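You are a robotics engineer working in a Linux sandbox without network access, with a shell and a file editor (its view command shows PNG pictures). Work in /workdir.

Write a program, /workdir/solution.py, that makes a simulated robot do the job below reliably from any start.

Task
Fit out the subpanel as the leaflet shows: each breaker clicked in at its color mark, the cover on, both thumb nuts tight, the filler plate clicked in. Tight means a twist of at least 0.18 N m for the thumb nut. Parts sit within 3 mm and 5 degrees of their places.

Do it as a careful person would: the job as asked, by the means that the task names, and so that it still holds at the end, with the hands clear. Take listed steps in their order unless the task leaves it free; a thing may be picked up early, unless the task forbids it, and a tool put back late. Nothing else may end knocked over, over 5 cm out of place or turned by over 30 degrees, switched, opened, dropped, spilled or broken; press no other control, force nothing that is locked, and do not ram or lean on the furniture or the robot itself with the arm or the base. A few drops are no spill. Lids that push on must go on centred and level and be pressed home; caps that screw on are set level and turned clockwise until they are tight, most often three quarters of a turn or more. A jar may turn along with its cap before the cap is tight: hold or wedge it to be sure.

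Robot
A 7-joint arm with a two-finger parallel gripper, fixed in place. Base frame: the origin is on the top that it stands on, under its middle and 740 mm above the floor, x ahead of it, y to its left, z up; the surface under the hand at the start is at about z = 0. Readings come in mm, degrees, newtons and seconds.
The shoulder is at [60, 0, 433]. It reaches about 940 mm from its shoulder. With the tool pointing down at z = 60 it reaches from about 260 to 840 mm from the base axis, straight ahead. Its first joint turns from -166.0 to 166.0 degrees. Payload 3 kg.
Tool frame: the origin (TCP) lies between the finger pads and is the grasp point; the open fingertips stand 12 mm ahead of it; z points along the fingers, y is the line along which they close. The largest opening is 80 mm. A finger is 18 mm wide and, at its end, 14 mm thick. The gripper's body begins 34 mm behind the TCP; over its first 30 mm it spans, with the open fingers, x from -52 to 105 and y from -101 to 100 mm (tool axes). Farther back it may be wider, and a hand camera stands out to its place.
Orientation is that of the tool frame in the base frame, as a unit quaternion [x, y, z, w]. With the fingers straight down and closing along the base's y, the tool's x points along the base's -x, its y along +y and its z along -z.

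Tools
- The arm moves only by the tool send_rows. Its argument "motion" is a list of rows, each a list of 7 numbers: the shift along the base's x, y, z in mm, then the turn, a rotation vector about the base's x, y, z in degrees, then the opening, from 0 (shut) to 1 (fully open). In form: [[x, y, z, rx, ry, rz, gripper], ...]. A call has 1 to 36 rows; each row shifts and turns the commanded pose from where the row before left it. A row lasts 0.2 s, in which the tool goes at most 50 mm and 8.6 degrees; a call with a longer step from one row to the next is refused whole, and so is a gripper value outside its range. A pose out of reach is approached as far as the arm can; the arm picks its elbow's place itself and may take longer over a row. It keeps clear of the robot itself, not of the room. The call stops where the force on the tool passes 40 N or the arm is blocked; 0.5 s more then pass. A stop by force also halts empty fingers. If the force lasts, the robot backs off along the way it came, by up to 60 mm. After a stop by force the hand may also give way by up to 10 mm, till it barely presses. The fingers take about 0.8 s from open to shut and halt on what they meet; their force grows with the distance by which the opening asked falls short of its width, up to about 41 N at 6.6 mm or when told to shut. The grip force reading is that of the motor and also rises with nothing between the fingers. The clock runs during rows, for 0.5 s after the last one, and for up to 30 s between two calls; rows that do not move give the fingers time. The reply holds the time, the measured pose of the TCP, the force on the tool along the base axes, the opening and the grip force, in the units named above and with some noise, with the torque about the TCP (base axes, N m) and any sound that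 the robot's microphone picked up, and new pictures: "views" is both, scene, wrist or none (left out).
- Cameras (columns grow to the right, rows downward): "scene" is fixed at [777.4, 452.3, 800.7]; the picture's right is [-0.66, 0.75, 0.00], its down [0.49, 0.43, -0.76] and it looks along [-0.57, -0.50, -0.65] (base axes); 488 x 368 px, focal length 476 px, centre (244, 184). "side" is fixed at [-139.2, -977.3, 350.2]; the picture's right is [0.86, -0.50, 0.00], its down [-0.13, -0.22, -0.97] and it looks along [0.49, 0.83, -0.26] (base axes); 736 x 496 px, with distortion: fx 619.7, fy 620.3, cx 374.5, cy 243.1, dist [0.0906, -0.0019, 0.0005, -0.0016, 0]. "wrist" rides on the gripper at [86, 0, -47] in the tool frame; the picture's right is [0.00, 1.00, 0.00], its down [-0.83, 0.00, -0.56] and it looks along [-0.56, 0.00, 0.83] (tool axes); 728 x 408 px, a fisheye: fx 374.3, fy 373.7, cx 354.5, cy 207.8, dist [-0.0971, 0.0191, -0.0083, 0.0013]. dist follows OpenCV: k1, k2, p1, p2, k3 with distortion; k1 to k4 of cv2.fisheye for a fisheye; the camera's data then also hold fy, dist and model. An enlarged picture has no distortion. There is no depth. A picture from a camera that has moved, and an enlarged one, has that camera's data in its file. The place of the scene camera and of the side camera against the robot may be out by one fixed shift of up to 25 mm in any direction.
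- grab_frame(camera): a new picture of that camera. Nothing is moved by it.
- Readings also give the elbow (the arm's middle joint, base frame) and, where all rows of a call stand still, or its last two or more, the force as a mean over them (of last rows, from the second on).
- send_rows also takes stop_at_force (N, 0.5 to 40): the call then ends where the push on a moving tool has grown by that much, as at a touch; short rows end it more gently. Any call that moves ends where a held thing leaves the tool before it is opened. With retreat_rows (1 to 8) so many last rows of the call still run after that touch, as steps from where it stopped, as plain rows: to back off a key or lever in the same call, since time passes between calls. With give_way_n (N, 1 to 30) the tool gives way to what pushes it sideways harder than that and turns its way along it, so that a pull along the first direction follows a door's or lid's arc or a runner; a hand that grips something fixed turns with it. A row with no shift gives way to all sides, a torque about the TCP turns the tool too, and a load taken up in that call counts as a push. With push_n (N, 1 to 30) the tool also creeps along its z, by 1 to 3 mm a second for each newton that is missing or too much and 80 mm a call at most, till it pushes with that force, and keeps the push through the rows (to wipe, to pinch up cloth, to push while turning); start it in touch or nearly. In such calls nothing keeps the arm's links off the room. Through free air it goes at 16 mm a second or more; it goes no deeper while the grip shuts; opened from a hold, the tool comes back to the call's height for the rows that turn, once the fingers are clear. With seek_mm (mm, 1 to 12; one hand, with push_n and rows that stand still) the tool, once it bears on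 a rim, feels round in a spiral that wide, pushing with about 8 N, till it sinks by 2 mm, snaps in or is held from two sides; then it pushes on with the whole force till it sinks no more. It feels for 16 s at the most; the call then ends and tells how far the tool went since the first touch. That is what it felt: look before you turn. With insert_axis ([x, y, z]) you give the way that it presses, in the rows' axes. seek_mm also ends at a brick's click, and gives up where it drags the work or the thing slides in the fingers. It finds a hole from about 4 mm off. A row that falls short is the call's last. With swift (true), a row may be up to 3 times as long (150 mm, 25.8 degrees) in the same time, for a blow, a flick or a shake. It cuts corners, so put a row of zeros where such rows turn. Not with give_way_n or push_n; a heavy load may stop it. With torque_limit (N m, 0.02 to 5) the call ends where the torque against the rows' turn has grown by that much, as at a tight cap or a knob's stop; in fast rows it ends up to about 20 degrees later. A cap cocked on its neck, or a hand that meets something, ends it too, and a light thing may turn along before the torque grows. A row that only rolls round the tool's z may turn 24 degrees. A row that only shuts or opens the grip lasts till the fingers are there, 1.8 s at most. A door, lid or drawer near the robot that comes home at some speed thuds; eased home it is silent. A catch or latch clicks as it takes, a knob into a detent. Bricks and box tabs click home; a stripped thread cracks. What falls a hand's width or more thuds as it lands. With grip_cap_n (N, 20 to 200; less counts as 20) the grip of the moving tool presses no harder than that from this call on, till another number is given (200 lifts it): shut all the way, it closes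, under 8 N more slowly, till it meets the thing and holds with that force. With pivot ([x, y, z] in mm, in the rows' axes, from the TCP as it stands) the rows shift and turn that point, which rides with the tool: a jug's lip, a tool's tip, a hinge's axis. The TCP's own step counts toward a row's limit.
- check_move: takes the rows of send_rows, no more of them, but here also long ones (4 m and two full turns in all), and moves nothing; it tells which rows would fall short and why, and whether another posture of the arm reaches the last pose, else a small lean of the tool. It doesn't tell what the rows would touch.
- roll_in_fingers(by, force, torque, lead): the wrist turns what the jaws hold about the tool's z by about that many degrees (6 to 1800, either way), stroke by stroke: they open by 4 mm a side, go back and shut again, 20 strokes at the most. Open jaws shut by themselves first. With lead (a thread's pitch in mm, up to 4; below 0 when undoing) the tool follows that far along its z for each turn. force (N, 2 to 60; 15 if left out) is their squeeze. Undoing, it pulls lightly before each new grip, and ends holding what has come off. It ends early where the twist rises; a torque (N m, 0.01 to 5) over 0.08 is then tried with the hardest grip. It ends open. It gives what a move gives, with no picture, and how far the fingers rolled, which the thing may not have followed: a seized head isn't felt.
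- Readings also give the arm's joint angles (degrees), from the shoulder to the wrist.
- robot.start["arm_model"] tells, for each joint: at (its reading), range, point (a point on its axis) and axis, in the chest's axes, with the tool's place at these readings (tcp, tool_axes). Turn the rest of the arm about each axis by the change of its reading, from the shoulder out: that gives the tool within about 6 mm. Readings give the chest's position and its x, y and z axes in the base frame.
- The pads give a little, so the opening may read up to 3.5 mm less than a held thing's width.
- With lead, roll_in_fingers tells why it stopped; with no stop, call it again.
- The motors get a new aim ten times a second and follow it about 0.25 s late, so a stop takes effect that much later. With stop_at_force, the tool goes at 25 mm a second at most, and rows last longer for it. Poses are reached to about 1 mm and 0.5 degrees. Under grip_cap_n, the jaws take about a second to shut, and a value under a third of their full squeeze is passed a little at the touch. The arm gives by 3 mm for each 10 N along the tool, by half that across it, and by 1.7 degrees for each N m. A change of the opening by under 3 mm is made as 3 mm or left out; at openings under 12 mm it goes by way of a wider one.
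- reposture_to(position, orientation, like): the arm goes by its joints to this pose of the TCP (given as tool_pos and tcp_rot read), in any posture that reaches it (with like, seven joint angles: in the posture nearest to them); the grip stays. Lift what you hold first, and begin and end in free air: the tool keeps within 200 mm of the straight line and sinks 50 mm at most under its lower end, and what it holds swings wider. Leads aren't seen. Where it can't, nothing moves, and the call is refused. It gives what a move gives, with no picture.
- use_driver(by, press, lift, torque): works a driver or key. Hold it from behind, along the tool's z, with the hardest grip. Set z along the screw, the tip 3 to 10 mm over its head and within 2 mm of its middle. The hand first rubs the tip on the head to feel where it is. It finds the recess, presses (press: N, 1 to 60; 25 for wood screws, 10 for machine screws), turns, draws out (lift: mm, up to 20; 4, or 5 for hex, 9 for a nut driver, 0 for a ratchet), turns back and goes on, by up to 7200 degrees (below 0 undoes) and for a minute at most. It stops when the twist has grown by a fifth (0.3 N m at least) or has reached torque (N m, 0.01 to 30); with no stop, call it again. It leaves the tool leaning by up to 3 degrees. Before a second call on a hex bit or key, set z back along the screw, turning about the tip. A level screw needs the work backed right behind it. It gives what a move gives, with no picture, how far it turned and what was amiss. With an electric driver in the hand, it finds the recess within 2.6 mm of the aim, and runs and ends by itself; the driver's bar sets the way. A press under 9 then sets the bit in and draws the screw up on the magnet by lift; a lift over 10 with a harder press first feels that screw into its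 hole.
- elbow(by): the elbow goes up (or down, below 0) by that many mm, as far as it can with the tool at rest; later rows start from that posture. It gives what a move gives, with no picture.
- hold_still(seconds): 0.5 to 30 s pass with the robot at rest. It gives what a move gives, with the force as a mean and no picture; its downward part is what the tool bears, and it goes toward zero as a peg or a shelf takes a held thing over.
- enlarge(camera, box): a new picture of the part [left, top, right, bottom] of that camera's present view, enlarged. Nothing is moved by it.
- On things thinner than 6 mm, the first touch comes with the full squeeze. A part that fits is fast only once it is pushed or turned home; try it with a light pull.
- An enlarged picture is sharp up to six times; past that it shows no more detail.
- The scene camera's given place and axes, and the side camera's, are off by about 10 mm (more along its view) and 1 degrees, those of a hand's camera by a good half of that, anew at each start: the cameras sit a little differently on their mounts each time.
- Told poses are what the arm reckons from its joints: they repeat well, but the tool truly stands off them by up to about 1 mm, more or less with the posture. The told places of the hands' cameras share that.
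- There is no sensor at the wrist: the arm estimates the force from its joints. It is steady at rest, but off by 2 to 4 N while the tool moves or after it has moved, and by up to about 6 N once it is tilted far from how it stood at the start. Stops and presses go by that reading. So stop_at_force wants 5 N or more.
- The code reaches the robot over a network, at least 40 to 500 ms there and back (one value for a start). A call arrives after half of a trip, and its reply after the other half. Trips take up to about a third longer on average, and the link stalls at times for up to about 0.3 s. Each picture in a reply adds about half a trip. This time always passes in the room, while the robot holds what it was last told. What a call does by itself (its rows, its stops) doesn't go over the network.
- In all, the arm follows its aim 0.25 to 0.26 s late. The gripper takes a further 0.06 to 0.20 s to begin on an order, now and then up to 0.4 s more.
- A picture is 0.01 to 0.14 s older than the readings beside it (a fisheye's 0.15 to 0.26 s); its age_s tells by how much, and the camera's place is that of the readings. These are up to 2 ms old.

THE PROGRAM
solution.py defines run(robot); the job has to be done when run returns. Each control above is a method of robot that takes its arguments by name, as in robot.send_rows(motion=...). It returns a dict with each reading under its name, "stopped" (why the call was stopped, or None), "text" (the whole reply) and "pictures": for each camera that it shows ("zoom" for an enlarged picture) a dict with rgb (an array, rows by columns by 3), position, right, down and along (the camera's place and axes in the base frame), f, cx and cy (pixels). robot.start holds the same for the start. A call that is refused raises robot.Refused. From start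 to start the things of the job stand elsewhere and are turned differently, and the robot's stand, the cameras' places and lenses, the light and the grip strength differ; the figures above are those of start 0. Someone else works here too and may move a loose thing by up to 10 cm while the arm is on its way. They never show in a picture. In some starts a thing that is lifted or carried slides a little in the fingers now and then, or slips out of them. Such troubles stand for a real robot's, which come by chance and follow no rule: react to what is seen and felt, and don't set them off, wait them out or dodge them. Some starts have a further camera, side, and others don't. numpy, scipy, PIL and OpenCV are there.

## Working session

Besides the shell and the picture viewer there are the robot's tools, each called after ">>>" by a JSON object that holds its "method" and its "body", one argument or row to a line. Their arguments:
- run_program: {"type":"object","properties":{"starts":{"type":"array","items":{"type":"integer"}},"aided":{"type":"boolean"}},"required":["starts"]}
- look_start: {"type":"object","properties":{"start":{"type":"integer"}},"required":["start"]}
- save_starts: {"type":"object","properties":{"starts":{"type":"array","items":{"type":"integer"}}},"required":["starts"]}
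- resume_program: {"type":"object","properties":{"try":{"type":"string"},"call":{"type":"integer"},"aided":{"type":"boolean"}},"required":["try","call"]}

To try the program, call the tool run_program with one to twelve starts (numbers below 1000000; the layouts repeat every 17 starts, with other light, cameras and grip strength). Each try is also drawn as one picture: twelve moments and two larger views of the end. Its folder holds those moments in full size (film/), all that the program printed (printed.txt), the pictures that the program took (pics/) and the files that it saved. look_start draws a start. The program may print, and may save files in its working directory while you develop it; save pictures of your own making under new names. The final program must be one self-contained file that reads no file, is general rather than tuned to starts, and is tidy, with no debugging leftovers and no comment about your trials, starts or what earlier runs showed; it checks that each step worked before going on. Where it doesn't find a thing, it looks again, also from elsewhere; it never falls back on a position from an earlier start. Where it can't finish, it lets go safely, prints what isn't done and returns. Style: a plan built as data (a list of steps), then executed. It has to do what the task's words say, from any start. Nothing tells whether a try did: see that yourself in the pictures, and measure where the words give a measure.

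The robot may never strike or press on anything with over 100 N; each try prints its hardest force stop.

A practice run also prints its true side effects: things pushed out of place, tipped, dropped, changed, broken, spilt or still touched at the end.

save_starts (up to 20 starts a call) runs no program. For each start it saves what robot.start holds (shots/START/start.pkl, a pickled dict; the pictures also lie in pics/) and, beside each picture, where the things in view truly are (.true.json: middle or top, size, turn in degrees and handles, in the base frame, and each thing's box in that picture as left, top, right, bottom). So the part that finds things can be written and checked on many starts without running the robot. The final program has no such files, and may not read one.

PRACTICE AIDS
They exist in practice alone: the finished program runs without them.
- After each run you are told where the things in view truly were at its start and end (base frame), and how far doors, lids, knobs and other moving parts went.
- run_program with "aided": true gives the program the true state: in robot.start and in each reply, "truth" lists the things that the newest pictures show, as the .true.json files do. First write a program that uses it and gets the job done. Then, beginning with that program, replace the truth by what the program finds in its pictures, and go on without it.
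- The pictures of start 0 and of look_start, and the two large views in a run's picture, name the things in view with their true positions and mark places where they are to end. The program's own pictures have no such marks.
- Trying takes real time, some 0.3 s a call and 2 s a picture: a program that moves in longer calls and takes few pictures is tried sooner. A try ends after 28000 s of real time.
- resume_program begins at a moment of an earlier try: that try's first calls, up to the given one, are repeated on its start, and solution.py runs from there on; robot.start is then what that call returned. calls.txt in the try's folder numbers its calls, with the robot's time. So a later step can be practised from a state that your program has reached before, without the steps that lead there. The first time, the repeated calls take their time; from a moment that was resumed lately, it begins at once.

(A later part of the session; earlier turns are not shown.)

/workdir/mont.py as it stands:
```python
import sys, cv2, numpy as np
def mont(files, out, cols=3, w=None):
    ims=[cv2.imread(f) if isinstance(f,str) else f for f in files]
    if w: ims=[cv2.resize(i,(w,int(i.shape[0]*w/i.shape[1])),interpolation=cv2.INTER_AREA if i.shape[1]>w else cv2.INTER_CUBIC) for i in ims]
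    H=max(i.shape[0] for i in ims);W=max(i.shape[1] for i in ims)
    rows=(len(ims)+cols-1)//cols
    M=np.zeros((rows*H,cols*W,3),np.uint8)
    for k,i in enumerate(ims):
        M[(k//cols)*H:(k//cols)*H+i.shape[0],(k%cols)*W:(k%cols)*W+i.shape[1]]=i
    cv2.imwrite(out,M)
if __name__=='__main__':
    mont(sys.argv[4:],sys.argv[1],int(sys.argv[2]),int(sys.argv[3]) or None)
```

View /workdir/v/a.png

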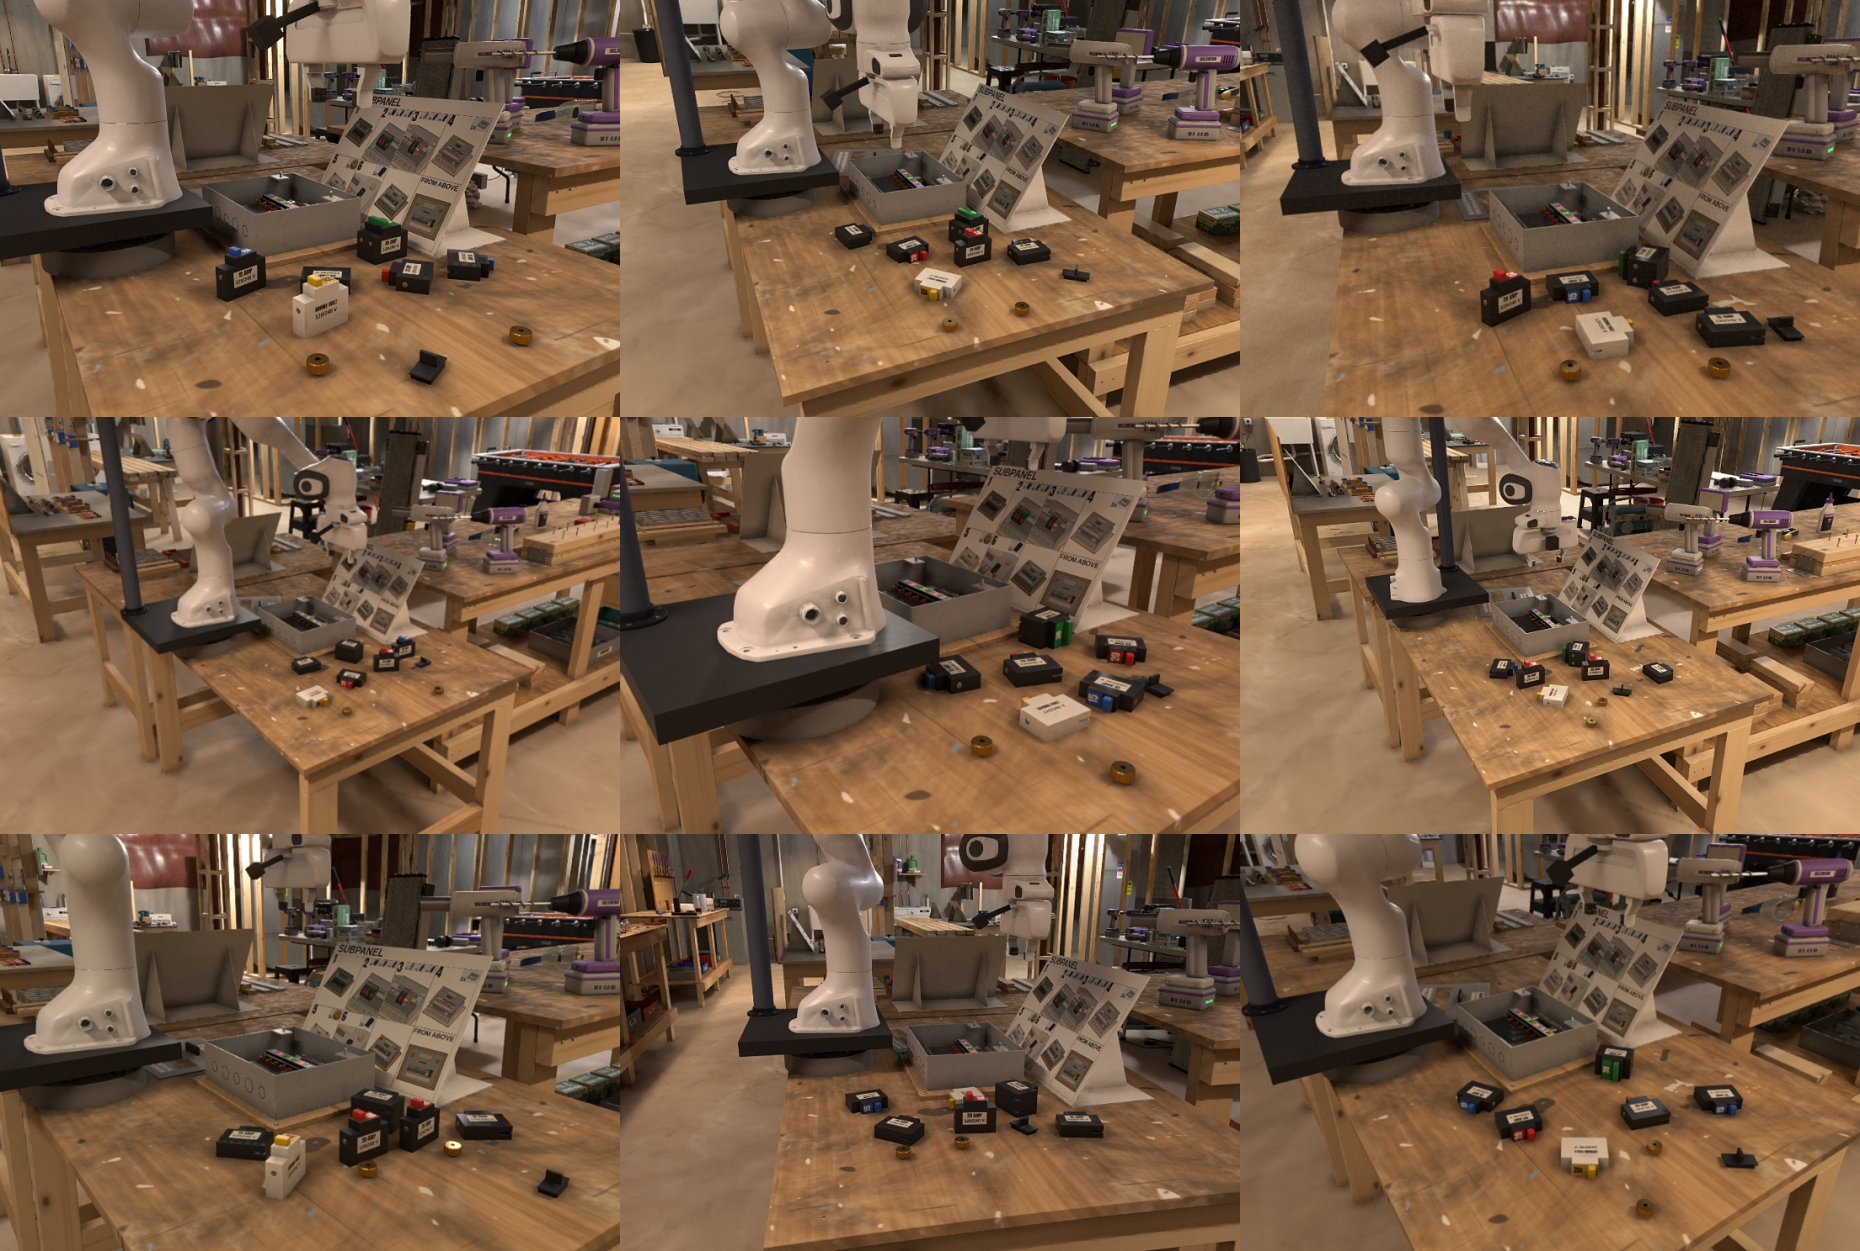

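View /workdir/v/c.png

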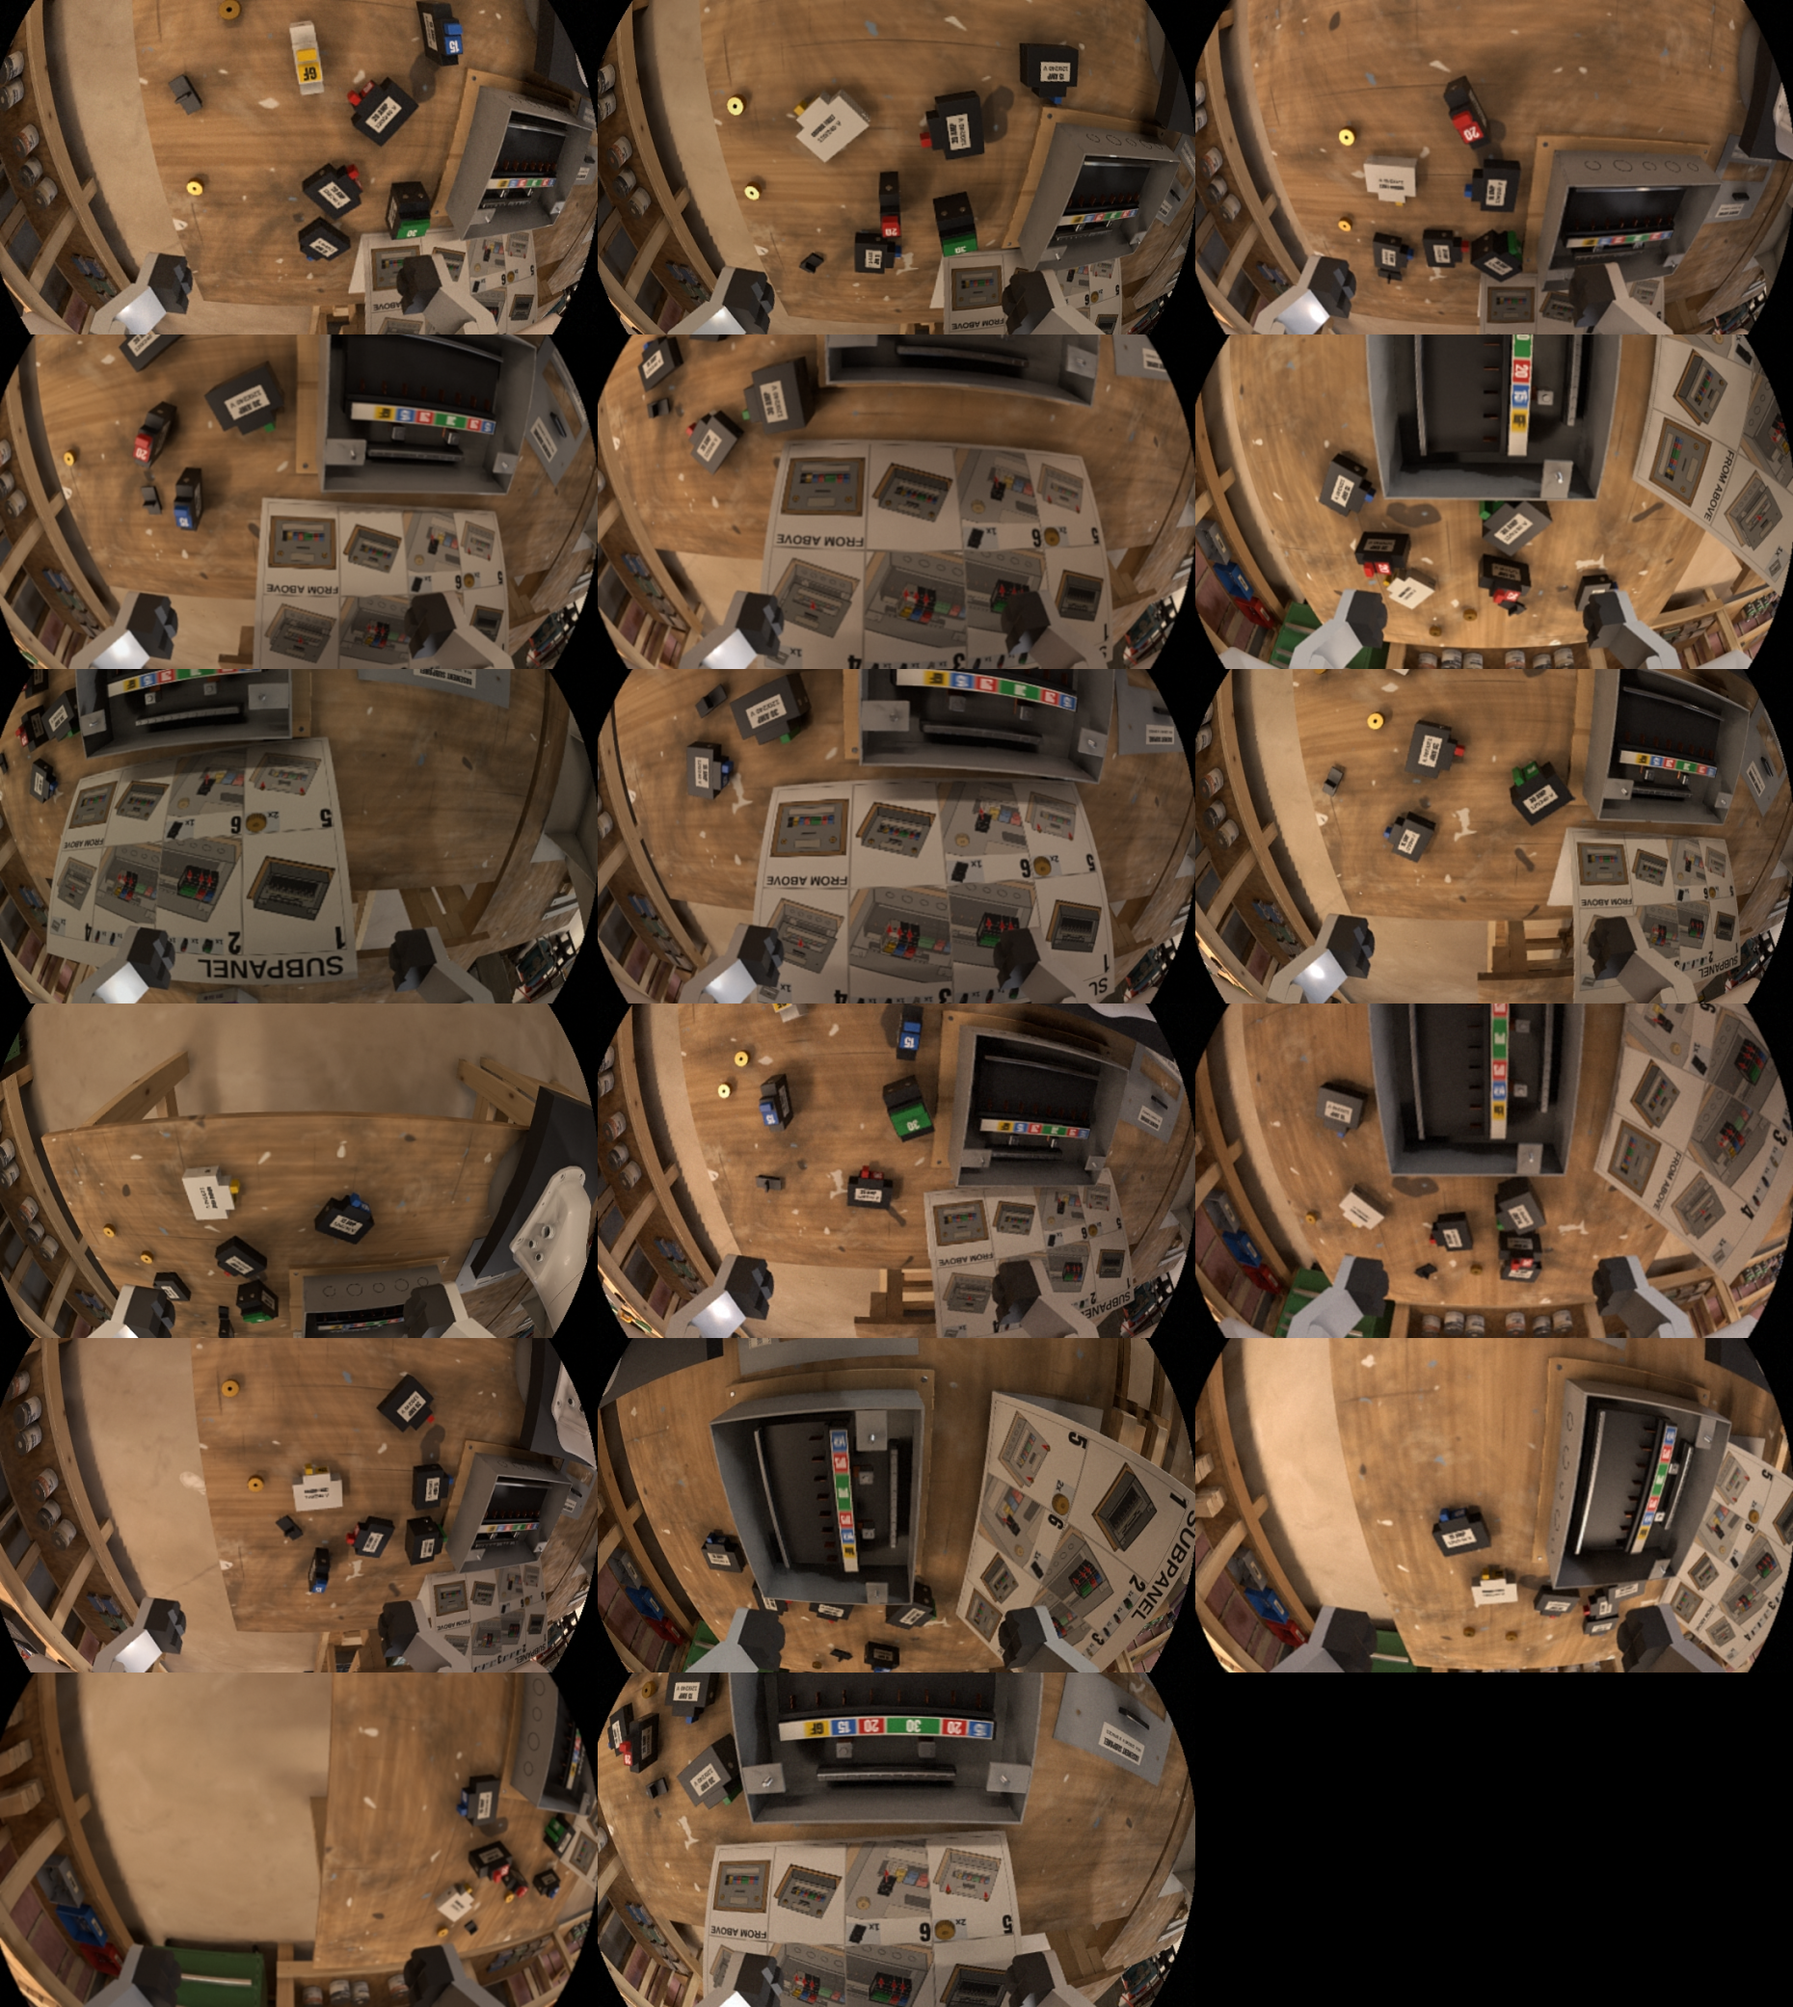

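```bash
cd /workdir; cat > lib0.py <<'E'
import numpy as np, cv2, math, pickle, json
from scipy.spatial.transform import Rotation as Rot
def down(yaw=0.0):
    # tool pointing down, yaw about base z (0: closing along y, camera toward -x)
    return Rot.from_euler('z',yaw,degrees=True).as_matrix()@np.diag([-1.,1,-1])
CAM_P=np.array([86.,0,-47]); 
CAM_R=np.array([[0,1,0],[-.8273,0,-.5619],[-.5619,0,.8273]]).T  # columns right, down, along in tool
class Arm:
    def __init__(s,robot):
        s.r=robot; s.last=robot.start
        s.p=np.array(robot.start['tool_pos'],float); s.R=Rot.from_quat(robot.start['tcp_rot']).as_matrix(); s.g=1.0
        s.n=0
    def sync(s):
        s.p=np.array(s.last['tool_pos'],float); s.R=Rot.from_quat(s.last['tcp_rot']).as_matrix()
    def go(s,p=None,R=None,g=None,step=45,rstep=8,hold=0,**kw):
        p=s.p if p is None else np.array(p,float); R=s.R if R is None else R
        if g is not None: s.g=g
        d=p-s.p; rv=Rot.from_matrix(R@s.R.T).as_rotvec(degrees=True)
        n=max(1,int(math.ceil(max(np.linalg.norm(d)/step,np.linalg.norm(rv)/rstep))))
        rows=[[*map(float,d/n),*map(float,rv/n),s.g]]*n+[[0,0,0,0,0,0,s.g]]*hold
        while rows:
            s.last=s.r.send_rows(motion=rows[:36],**kw); rows=rows[36:]
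            if s.last['stopped']: print('STOP',s.last['text']); s.sync(); return s.last
        s.p=p; s.R=R
        return s.last
    def cam_at(s,eye,target,yaw_hint=None,**kw):
        pass
    def snap(s,name,cam='wrist',box=None):
        r=s.r.grab_frame(camera=cam) if box is None else s.r.enlarge(camera=cam,box=list(box))
        p=list(r['pictures'].values())[0]
        cv2.imwrite(name+'.png',p['rgb'][:,:,::-1]); pickle.dump((p,r.get('truth'),s.last['tool_pos'],s.last['tcp_rot']),open(name+'.pkl','wb'))
        return p
def look_pose(eye,target,up):
    # camera at eye looking at target; picture's up ~ up
    a=np.array(target,float)-eye; a/=np.linalg.norm(a)
    d=-np.array(up,float); d-=a*(d@a); d/=np.linalg.norm(d)
    C=np.array([np.cross(d,a),d,a]).T
    R=C@CAM_R.T
    U,_,V=np.linalg.svd(R); R=U@V
    return np.array(eye,float)-R@CAM_P,R
E
cat > head.py <<'E'
E
cat lib0.py > solution.py; cat >> solution.py <<'E'
def run(robot):
    a=Arm(robot)
    print(robot.start.get('truth'))
    a.snap('side_leaf','side',[380,110,600,310])
    a.go([350,-150,330]); a.go([400,-50,330],hold=2)
    a.snap('w1')
    print(a.last['text'])
    # leaflet
    p,R=look_pose(np.array([330,-50,330.]),[590,-50,133],[-1,0,0])
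    print(p,R)
    a.go(p,R,hold=2); a.snap('w2')
    a.snap('w2a',box=[180,20,540,390])
    a.snap('w2b',box=[180,20,360,210]);a.snap('w2c',box=[360,20,540,210]);a.snap('w2d',box=[180,190,360,390]);a.snap('w2e',box=[360,190,540,390])
    p,R=look_pose(np.array([330,-50,330.]),[330,-50,0],[-1,0,0])
    print(p,R)
    a.go(p,R,hold=2); a.snap('w3'); a.snap('w3a',box=[150,20,570,390])
    print(a.last['text'])
    print(robot.grab_frame(camera='wrist').get('truth'))
E
```

```text
(no output)
```

>>> {"method": "run_program", "body": {
  "starts": [0],
  "aided": true
}}

```text
start 0: the program ran to its end; ended at 11 s after 15 calls; force stops 0; side effects: none; picture: runs/003_start0/film.png
truly, at the start (base frame, mm): subpanel cover middle [279.0, 275.0, 13.0], turned -91.0 degrees; fifteen-amp breaker middle [137.0, -273.0, 37.0], turned -75.0 degrees; twenty-amp breaker middle [247.0, -337.0, 12.0], turned -93.0 degrees; double breaker middle [411.0, -265.0, 37.0], turned -87.0 degrees; twenty-amp breaker middle [375.0, -375.0, 12.0], turned 164.0 degrees; fifteen-amp breaker middle [493.0, -396.0, 12.0], turned -10.0 degrees; ground fault breaker middle [183.0, -428.0, 37.0], turned -80.0 degrees; thumb nut middle [127.0, -514.0, 8.0], turned 18.0 degrees; thumb nut middle [377.0, -587.0, 8.0], turned 95.0 degrees; filler plate middle [233.0, -579.0, 13.0], turned 115.0 degrees
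truly, at the end (base frame, mm): subpanel cover middle [279.0, 275.0, 13.0], turned -91.0 degrees; fifteen-amp breaker middle [137.0, -273.0, 37.0], turned -75.0 degrees; twenty-amp breaker middle [247.0, -337.0, 12.0], turned -93.0 degrees; double breaker middle [411.0, -265.0, 37.0], turned -87.0 degrees; twenty-amp breaker middle [375.0, -375.0, 12.0], turned 164.0 degrees; fifteen-amp breaker middle [493.0, -396.0, 12.0], turned -10.0 degrees; ground fault breaker middle [183.0, -428.0, 37.0], turned -80.0 degrees; thumb nut middle [127.0, -514.0, 8.0], turned 18.0 degrees; thumb nut middle [377.0, -587.0, 8.0], turned 95.0 degrees; filler plate middle [233.0, -579.0, 13.0], turned 115.0 degrees; subpanel leaflet middle [572.0, -111.0, 133.0], turned -89.0 degrees
.9]
joints allow a turn about the tool's z of: [170.0, -250.0]
chest position: [-0.0, -0.1, 432.8]
chest axes: [[1.0, 0.0, 0.0], [0.0, 1.0, 0.0], [0.0, 0.0, 1.0]]
[426.51847299 -50.         312.99457815] [[-0.94740692  0.          0.32003144]
 [ 0.          1.          0.        ]
 [-0.32003144  0.         -0.94740692]]
[374.73499068 -50.         242.80034054] [[-0.82723511  0.         -0.56185592]
 [ 0.          1.          0.        ]
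 [ 0.56185592  0.         -0.82723511]]
clock: 10.4
tool_pos: [374.0, -50.0, 243.8]
tcp_rot: [0.0, 0.956, -0.001, -0.292]
force: [-0.5, 0.1, 1.1]
mean force: [-0.42, -0.06, 1.14]
moment: [-0.04, -0.14, 0.09]
finger_gap: 80.0
grasp_force: 0.1
joint angles: [-51.9, 1.3, 44.8, 147.3, -5.3, 65.6, -3.1]
elbow: [145.9, -16.0, 747.9]
joints allow a turn about the tool's z of: [120.0, -200.0]
chest position: [-0.0, -0.1, 432.8]
chest axes: [[1.0, 0.0, 0.0], [0.0, 1.0, 0.0], [0.0, 0.0, 1.0]]
[{'name': 'subpanel cover', 'centre': [279.0, 275.0, 13.0], 'size': [270.0, 220.0, 25.0], 'yaw': -91.0, 'tilt': 0, 'foot_top_z': [0.0, 25.0]}, {'name': 'fifteen-amp breaker', 'centre': [137.0, -273.0, 37.0], 'size': [25.0, 76.0, 74.0], 'yaw': -75.0, 'tilt': 0, 'foot_top_z': [0.0, 74.0]}, {'name': 'twenty-amp breaker', 'centre': [247.0, -337.0, 12.0], 'size': [25.0, 76.0, 76.0], 'yaw': -93.0, 'tilt': 90, 'foot_top_z': [0.0, 25.0]}, {'name': 'double breaker', 'centre': [411.0, -265.0, 37.0], 'size': [50.0, 76.0, 74.0], 'yaw': -87.0, 'tilt': 0, 'foot_top_z': [0.0, 74.0]}, {'name': 'twenty-amp breaker', 'centre': [375.0, -375.0, 12.0], 'size': [25.0, 76.0, 76.0], 'yaw': 164.0, 'tilt': 90, 'foot_top_z': [0.0, 25.0]}, {'name': 'fifteen-amp breaker', 'centre': [493.0, -396.0, 12.0], 'size': [25.0, 76.0, 74.0], 'yaw': -10.0, 'tilt': 90, 'foot_top_z': [0.0, 25.0]}, {'name': 'ground fault breaker', 'centre': [183.0, -428.0, 37.0], 'size': [25.0, 76.0, 74.0], 'yaw': -80.0, 'tilt': 0, 'foot_top_z': [0.0, 74.0]}, {'name': 'thumb nut', 'centre': [127.0, -514.0, 8.0], 'size': [26.0, 26.0, 16.0], 'yaw': 18.0, 'tilt': 0, 'foot_top_z': [0.0, 16.0]}, {'name': 'thumb nut', 'centre': [377.0, -587.0, 8.0], 'size': [26.0, 26.0, 16.0], 'yaw': 95.0, 'tilt': 0, 'foot_top_z': [0.0, 16.0]}, {'name': 'filler plate', 'centre':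 [233.0, -579.0, 13.0], 'size': [24.0, 52.0, 25.0], 'yaw': 115.0, 'tilt': 0, 'foot_top_z': [0.0, 25.0]}, {'name': 'subpanel leaflet', 'centre': [572.0, -111.0, 133.0], 'size': [420.0, 193.0, 265.0], 'yaw': -89.0, 'tilt': 0, 'foot_top_z': [0.0, 265.0]}]
```

```bash
cd /workdir; ls runs/003_start0 runs/003_start0/*/; cat runs/003_start0/calls.txt | cut -c1-200; ls
```

```text
runs/003_start0:
calls.txt
film
film.png
pics
printed.txt
side_leaf.pkl
side_leaf.png
solution.py
w1.pkl
w1.png
w2.pkl
w2.png
w2a.pkl
w2a.png
w2b.pkl
w2b.png
w2c.pkl
w2c.png
w2d.pkl
w2d.png
w2e.pkl
w2e.png
w3.pkl
w3.png
w3a.pkl
w3a.png

runs/003_start0/film/:
00_0s.png
01_0s.png
02_0s.png
03_7s.png
04_7s.png
05_7s.png
06_7s.png
07_7s.png
08_7s.png
09_11s.png
10_11s.png
11_11s.png

runs/003_start0/pics/:
000_scene.json
000_scene.png
000_side.json
000_side.png
000_wrist.json
000_wrist.png
001_zoom.json
001_zoom.png
004_wrist.json
004_wrist.png
007_wrist.json
007_wrist.png
008_zoom.json
008_zoom.png
009_zoom.json
009_zoom.png
010_zoom.json
010_zoom.png
011_zoom.json
011_zoom.png
012_zoom.json
012_zoom.png
014_wrist.json
014_wrist.png
015_zoom.json
015_zoom.png
016_wrist.json
016_wrist.png
1 0.1 s enlarge
2 3.1 s send_rows
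3 4.7 s send_rows
4 4.7 s grab_frame
5 7.1 s send_rows
6 7.2 s grab_frame
7 7.3 s enlarge
8 7.5 s enlarge
9 7.6 s enlarge
10 7.8 s enlarge
11 7.9 s enlarge
12 10.4 s send_rows
13 10.5 s grab_frame
14 10.6 s enlarge
15 10.8 s grab_frame
head.py
lib0.py
mont.py
pics
runs
shots
solution.py
start0
v
```

View /workdir/runs/003_start0/w2.png

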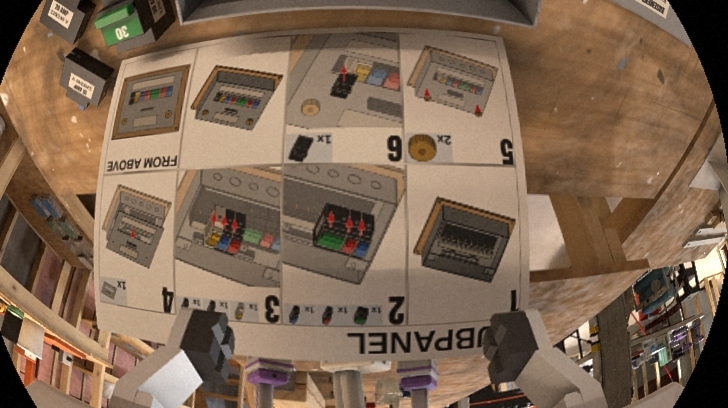

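View /workdir/runs/003_start0/w2a.png

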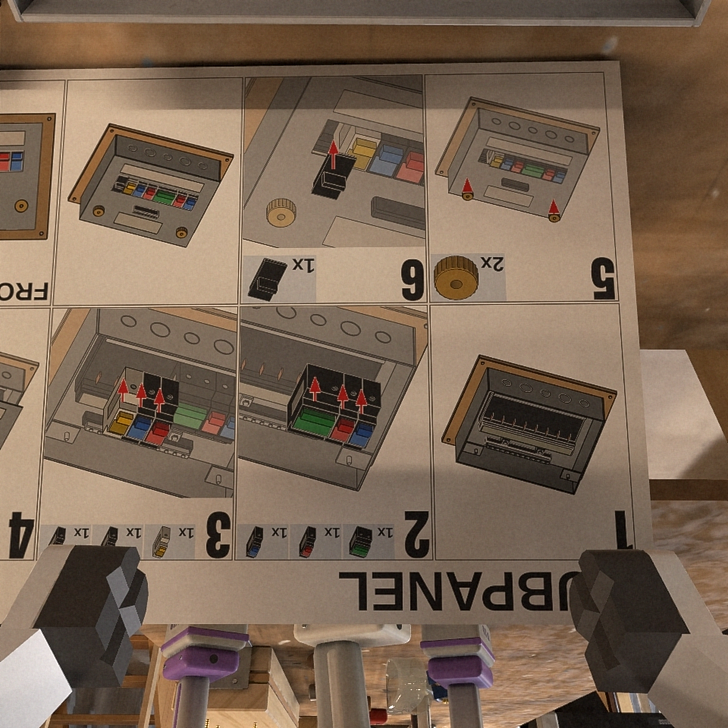

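View /workdir/runs/003_start0/w3a.png

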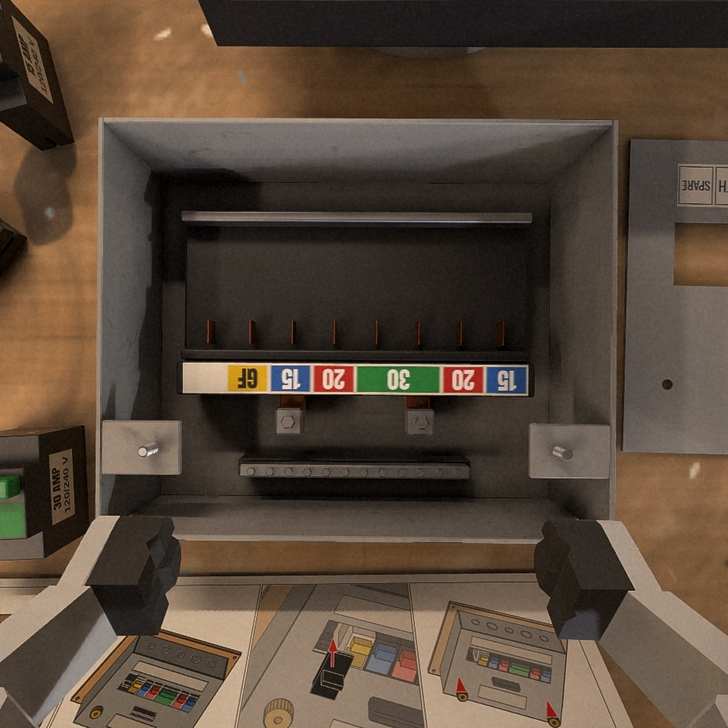

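View /workdir/runs/003_start0/film.png

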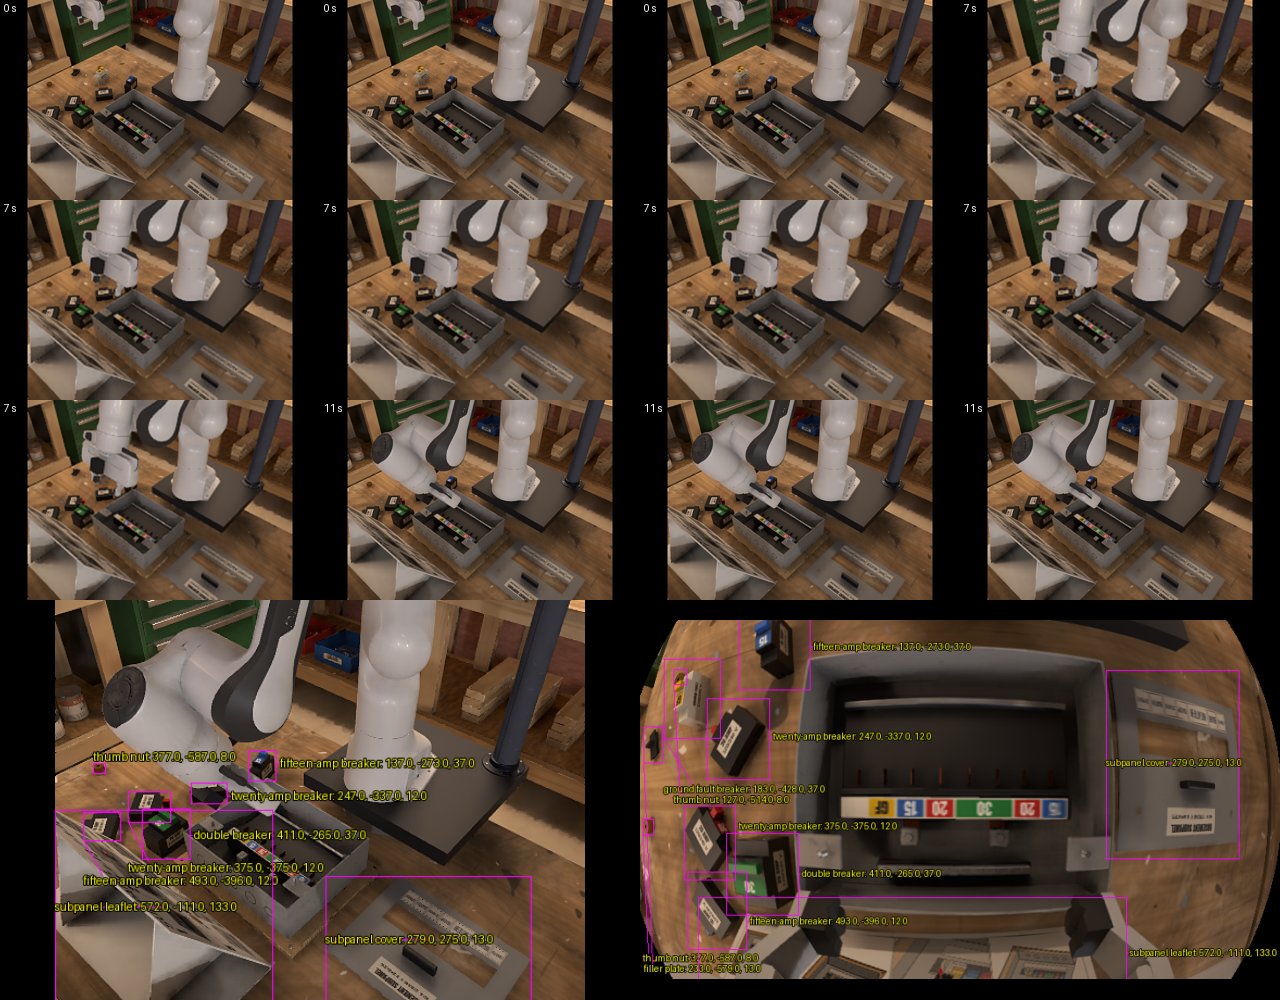

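```bash
cd /workdir; python3 - <<'E'
import cv2
from mont import mont
ims=[cv2.rotate(cv2.imread(f'runs/003_start0/w2{k}.png'),cv2.ROTATE_180) for k in 'edcb']
mont(ims,'v/a.png',2)
E
```

```text
(no output)
```

View /workdir/v/a.png

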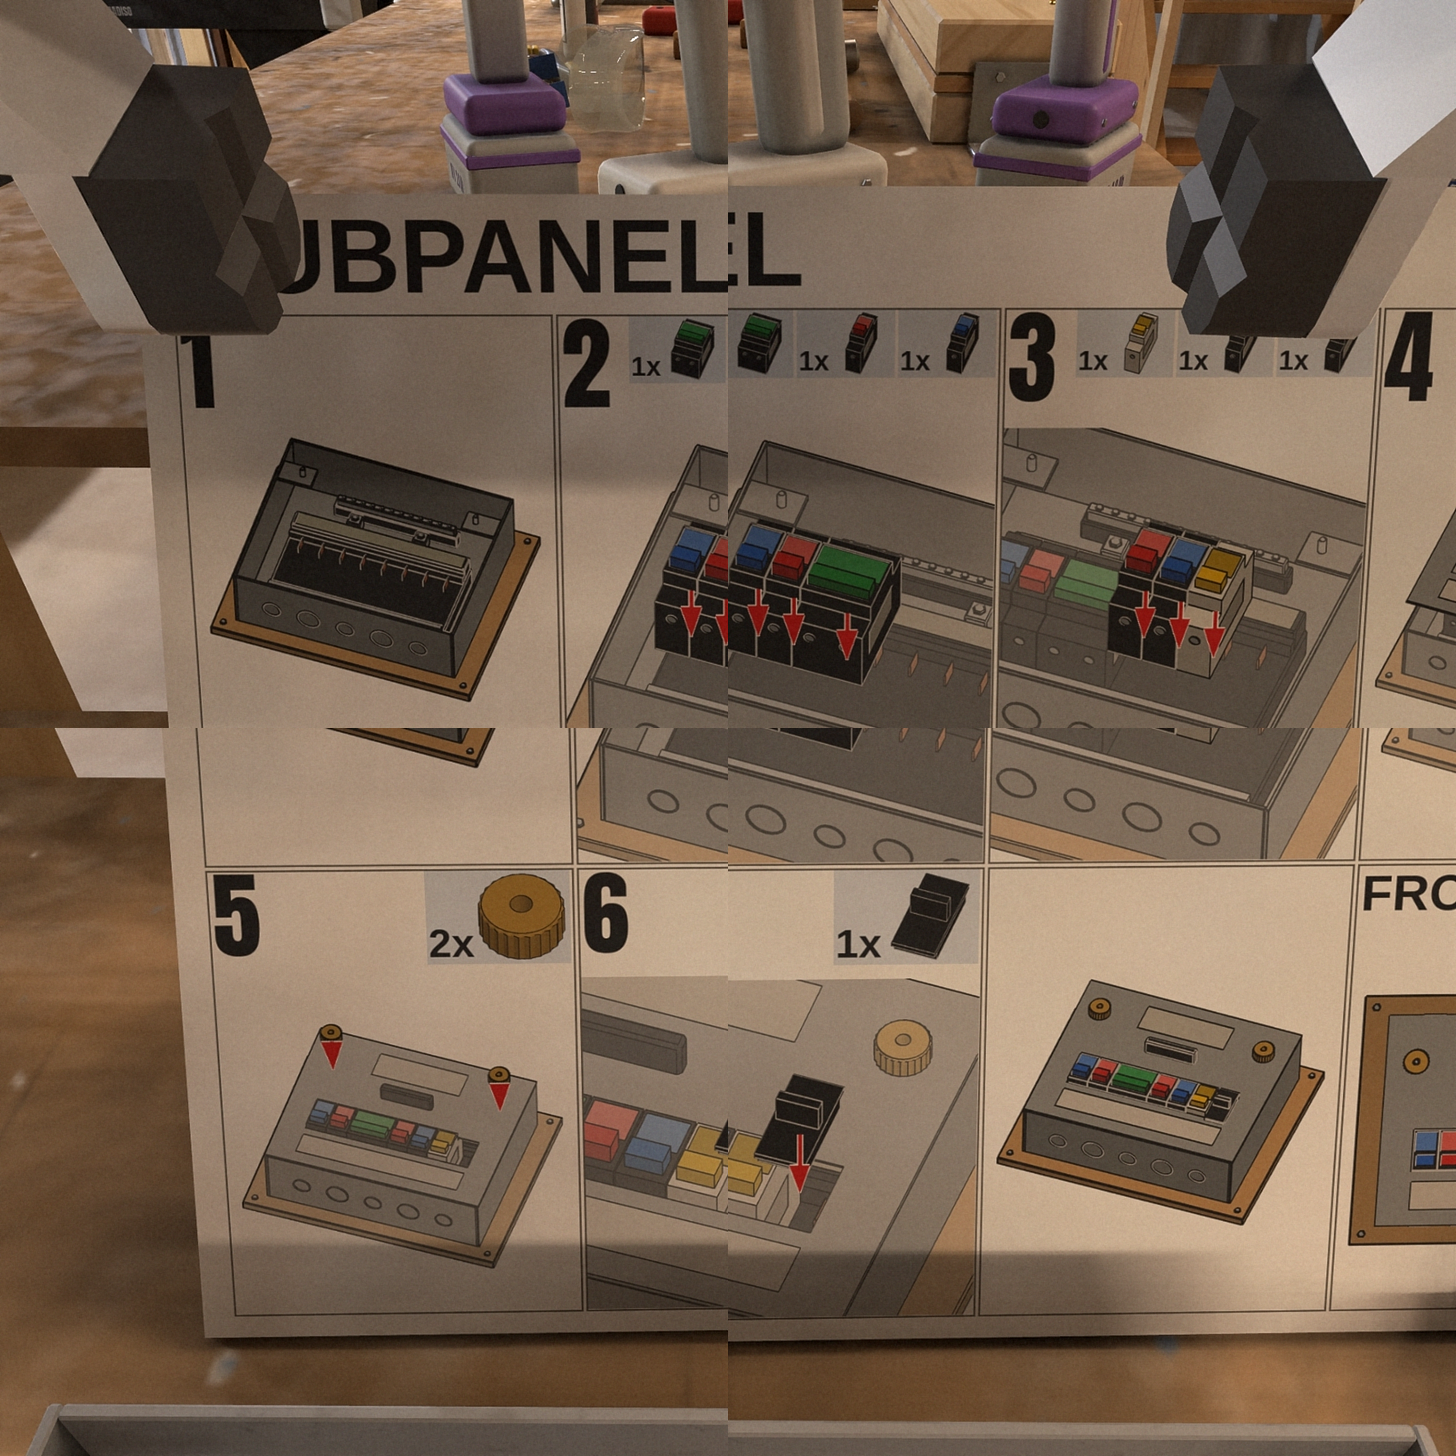

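```bash
cd /workdir; for i in 007_wrist 008_zoom 009_zoom 014_wrist 015_zoom 001_zoom; do cat runs/003_start0/pics/$i.json; echo; done; python3 -c "
import pickle
p=pickle.load(open('runs/003_start0/w2b.pkl','rb'))[0]
print({k:(v.shape if k=='rgb' else v) for k,v in p.items()})"; head -c 1500 runs/003_start0/printed.txt
```

```text
{"position": [329.7, -51.2, 330.9], "right": [-0.0029, 1.0, 0.003], "down": [0.605, -0.0007, 0.7962], "along": [0.7962, 0.0041, -0.605], "f": 374.3, "cx": 354.5, "cy": 207.8, "fy": 373.7, "dist": [-0.0971, 0.0191, -0.0083, 0.0013], "model": "fisheye", "age_s": 0.214}
{"position": [329.7, -51.2, 330.9], "right": [-0.0029, 1.0, 0.003], "down": [0.6051, -0.0007, 0.7962], "along": [0.7962, 0.0041, -0.6051], "f": 568.8, "cx": 349.9, "cy": 371.1, "age_s": 0.211}
{"position": [329.7, -51.2, 330.9], "right": [-0.0029, 1.0, 0.003], "down": [0.6051, -0.0007, 0.7962], "along": [0.7962, 0.0041, -0.6051], "f": 1123.8, "cx": 688.7, "cy": 720.4, "age_s": 0.205}
{"position": [329.3, -50.0, 331.3], "right": [-0.0007, 1.0, -0.0027], "down": [1.0, 0.0007, 0.0035], "along": [0.0035, -0.0027, -1.0], "f": 374.3, "cx": 354.5, "cy": 207.8, "fy": 373.7, "dist": [-0.0971, 0.0191, -0.0083, 0.0013], "model": "fisheye", "age_s": 0.229}
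{"position": [329.3, -50.0, 331.3], "right": [-0.0006, 1.0, -0.0026], "down": [1.0, 0.0006, 0.0037], "along": [0.0037, -0.0026, -1.0], "f": 476.3, "cx": 350.2, "cy": 370.5, "age_s": 0.203}
{"position": [-139.2, -977.3, 350.2], "right": [0.8633, -0.5047, 0.0], "down": [-0.1308, -0.2237, -0.9658], "along": [0.4875, 0.8338, -0.2591], "f": 1553.0, "cx": 81.3, "cy": 331.8, "age_s": 0.064}
{'position': array([329.7, -51.2, 330.9]), 'right': array([-0.0029,  1.    ,  0.003 ]), 'down': array([ 6.051e-01, -7.000e-04,  7.962e-01]), 'along': array([ 0.7962,  0.0041, -0.6051]), 'f': 1123.8, 'cx': 688.7, 'cy': 720.4, 'age_s': 0.205, 'rgb': (728, 728, 3)}
[{'name': 'subpanel cover', 'centre': [279.0, 275.0, 13.0], 'size': [270.0, 220.0, 25.0], 'yaw': -91.0, 'tilt': 0, 'foot_top_z': [0.0, 25.0]}, {'name': 'fifteen-amp breaker', 'centre': [137.0, -273.0, 37.0], 'size': [25.0, 76.0, 74.0], 'yaw': -75.0, 'tilt': 0, 'foot_top_z': [0.0, 74.0]}, {'name': 'twenty-amp breaker', 'centre': [247.0, -337.0, 12.0], 'size': [25.0, 76.0, 76.0], 'yaw': -93.0, 'tilt': 90, 'foot_top_z': [0.0, 25.0]}, {'name': 'double breaker', 'centre': [411.0, -265.0, 37.0], 'size': [50.0, 76.0, 74.0], 'yaw': -87.0, 'tilt': 0, 'foot_top_z': [0.0, 74.0]}, {'name': 'twenty-amp breaker', 'centre': [375.0, -375.0, 12.0], 'size': [25.0, 76.0, 76.0], 'yaw': 164.0, 'tilt': 90, 'foot_top_z': [0.0, 25.0]}, {'name': 'fifteen-amp breaker', 'centre': [493.0, -396.0, 12.0], 'size': [25.0, 76.0, 74.0], 'yaw': -10.0, 'tilt': 90, 'foot_top_z': [0.0, 25.0]}, {'name': 'ground fault breaker', 'centre': [183.0, -428.0, 37.0], 'size': [25.0, 76.0, 74.0], 'yaw': -80.0, 'tilt': 0, 'foot_top_z': [0.0, 74.0]}, {'name': 'thumb nut', 'centre': [127.0, -514.0, 8.0], 'size': [26.0, 26.0, 16.0], 'yaw': 18.0, 'tilt': 0, 'foot_top_z': [0.0, 16.0]}, {'name':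 'thumb nut', 'centre': [377.0, -587.0, 8.0], 'size': [26.0, 26.0, 16.0], 'yaw': 95.0, 'tilt': 0, 'foot_top_z': [0.0, 16.0]}, {'name': 'filler plate', 'centre': [233.0, -579.0, 13.0], 'size': [24.0, 52.0, 25.0], 'yaw': 115.0, 'tilt': 0, 'foot_top_z': [0.0, 25.0]}]
clock: 4.7
tool_pos: [400.3, -50.8, 330.2]
tcp_rot: [0.0, 1.0, 0.0, 0.0]
forc
```

>>> {"method": "save_starts", "body": {
  "starts": [17,21,34,38,1000,1001,1002,999999]
}}

```text
shots/17: start.pkl, pics/000_scene.true.json, pics/000_wrist.true.json, pics/000_side.true.json
shots/21: start.pkl, pics/000_scene.true.json, pics/000_wrist.true.json, pics/000_side.true.json
shots/34: start.pkl, pics/000_scene.true.json, pics/000_wrist.true.json, pics/000_side.true.json
shots/38: start.pkl, pics/000_scene.true.json, pics/000_wrist.true.json, pics/000_side.true.json
shots/1000: start.pkl, pics/000_scene.true.json, pics/000_wrist.true.json, pics/000_side.true.json
shots/1001: start.pkl, pics/000_scene.true.json, pics/000_wrist.true.json, pics/000_side.true.json
shots/1002: start.pkl, pics/000_scene.true.json, pics/000_wrist.true.json, pics/000_side.true.json
shots/999999: start.pkl, pics/000_scene.true.json, pics/000_wrist.true.json, pics/000_side.true.json
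```

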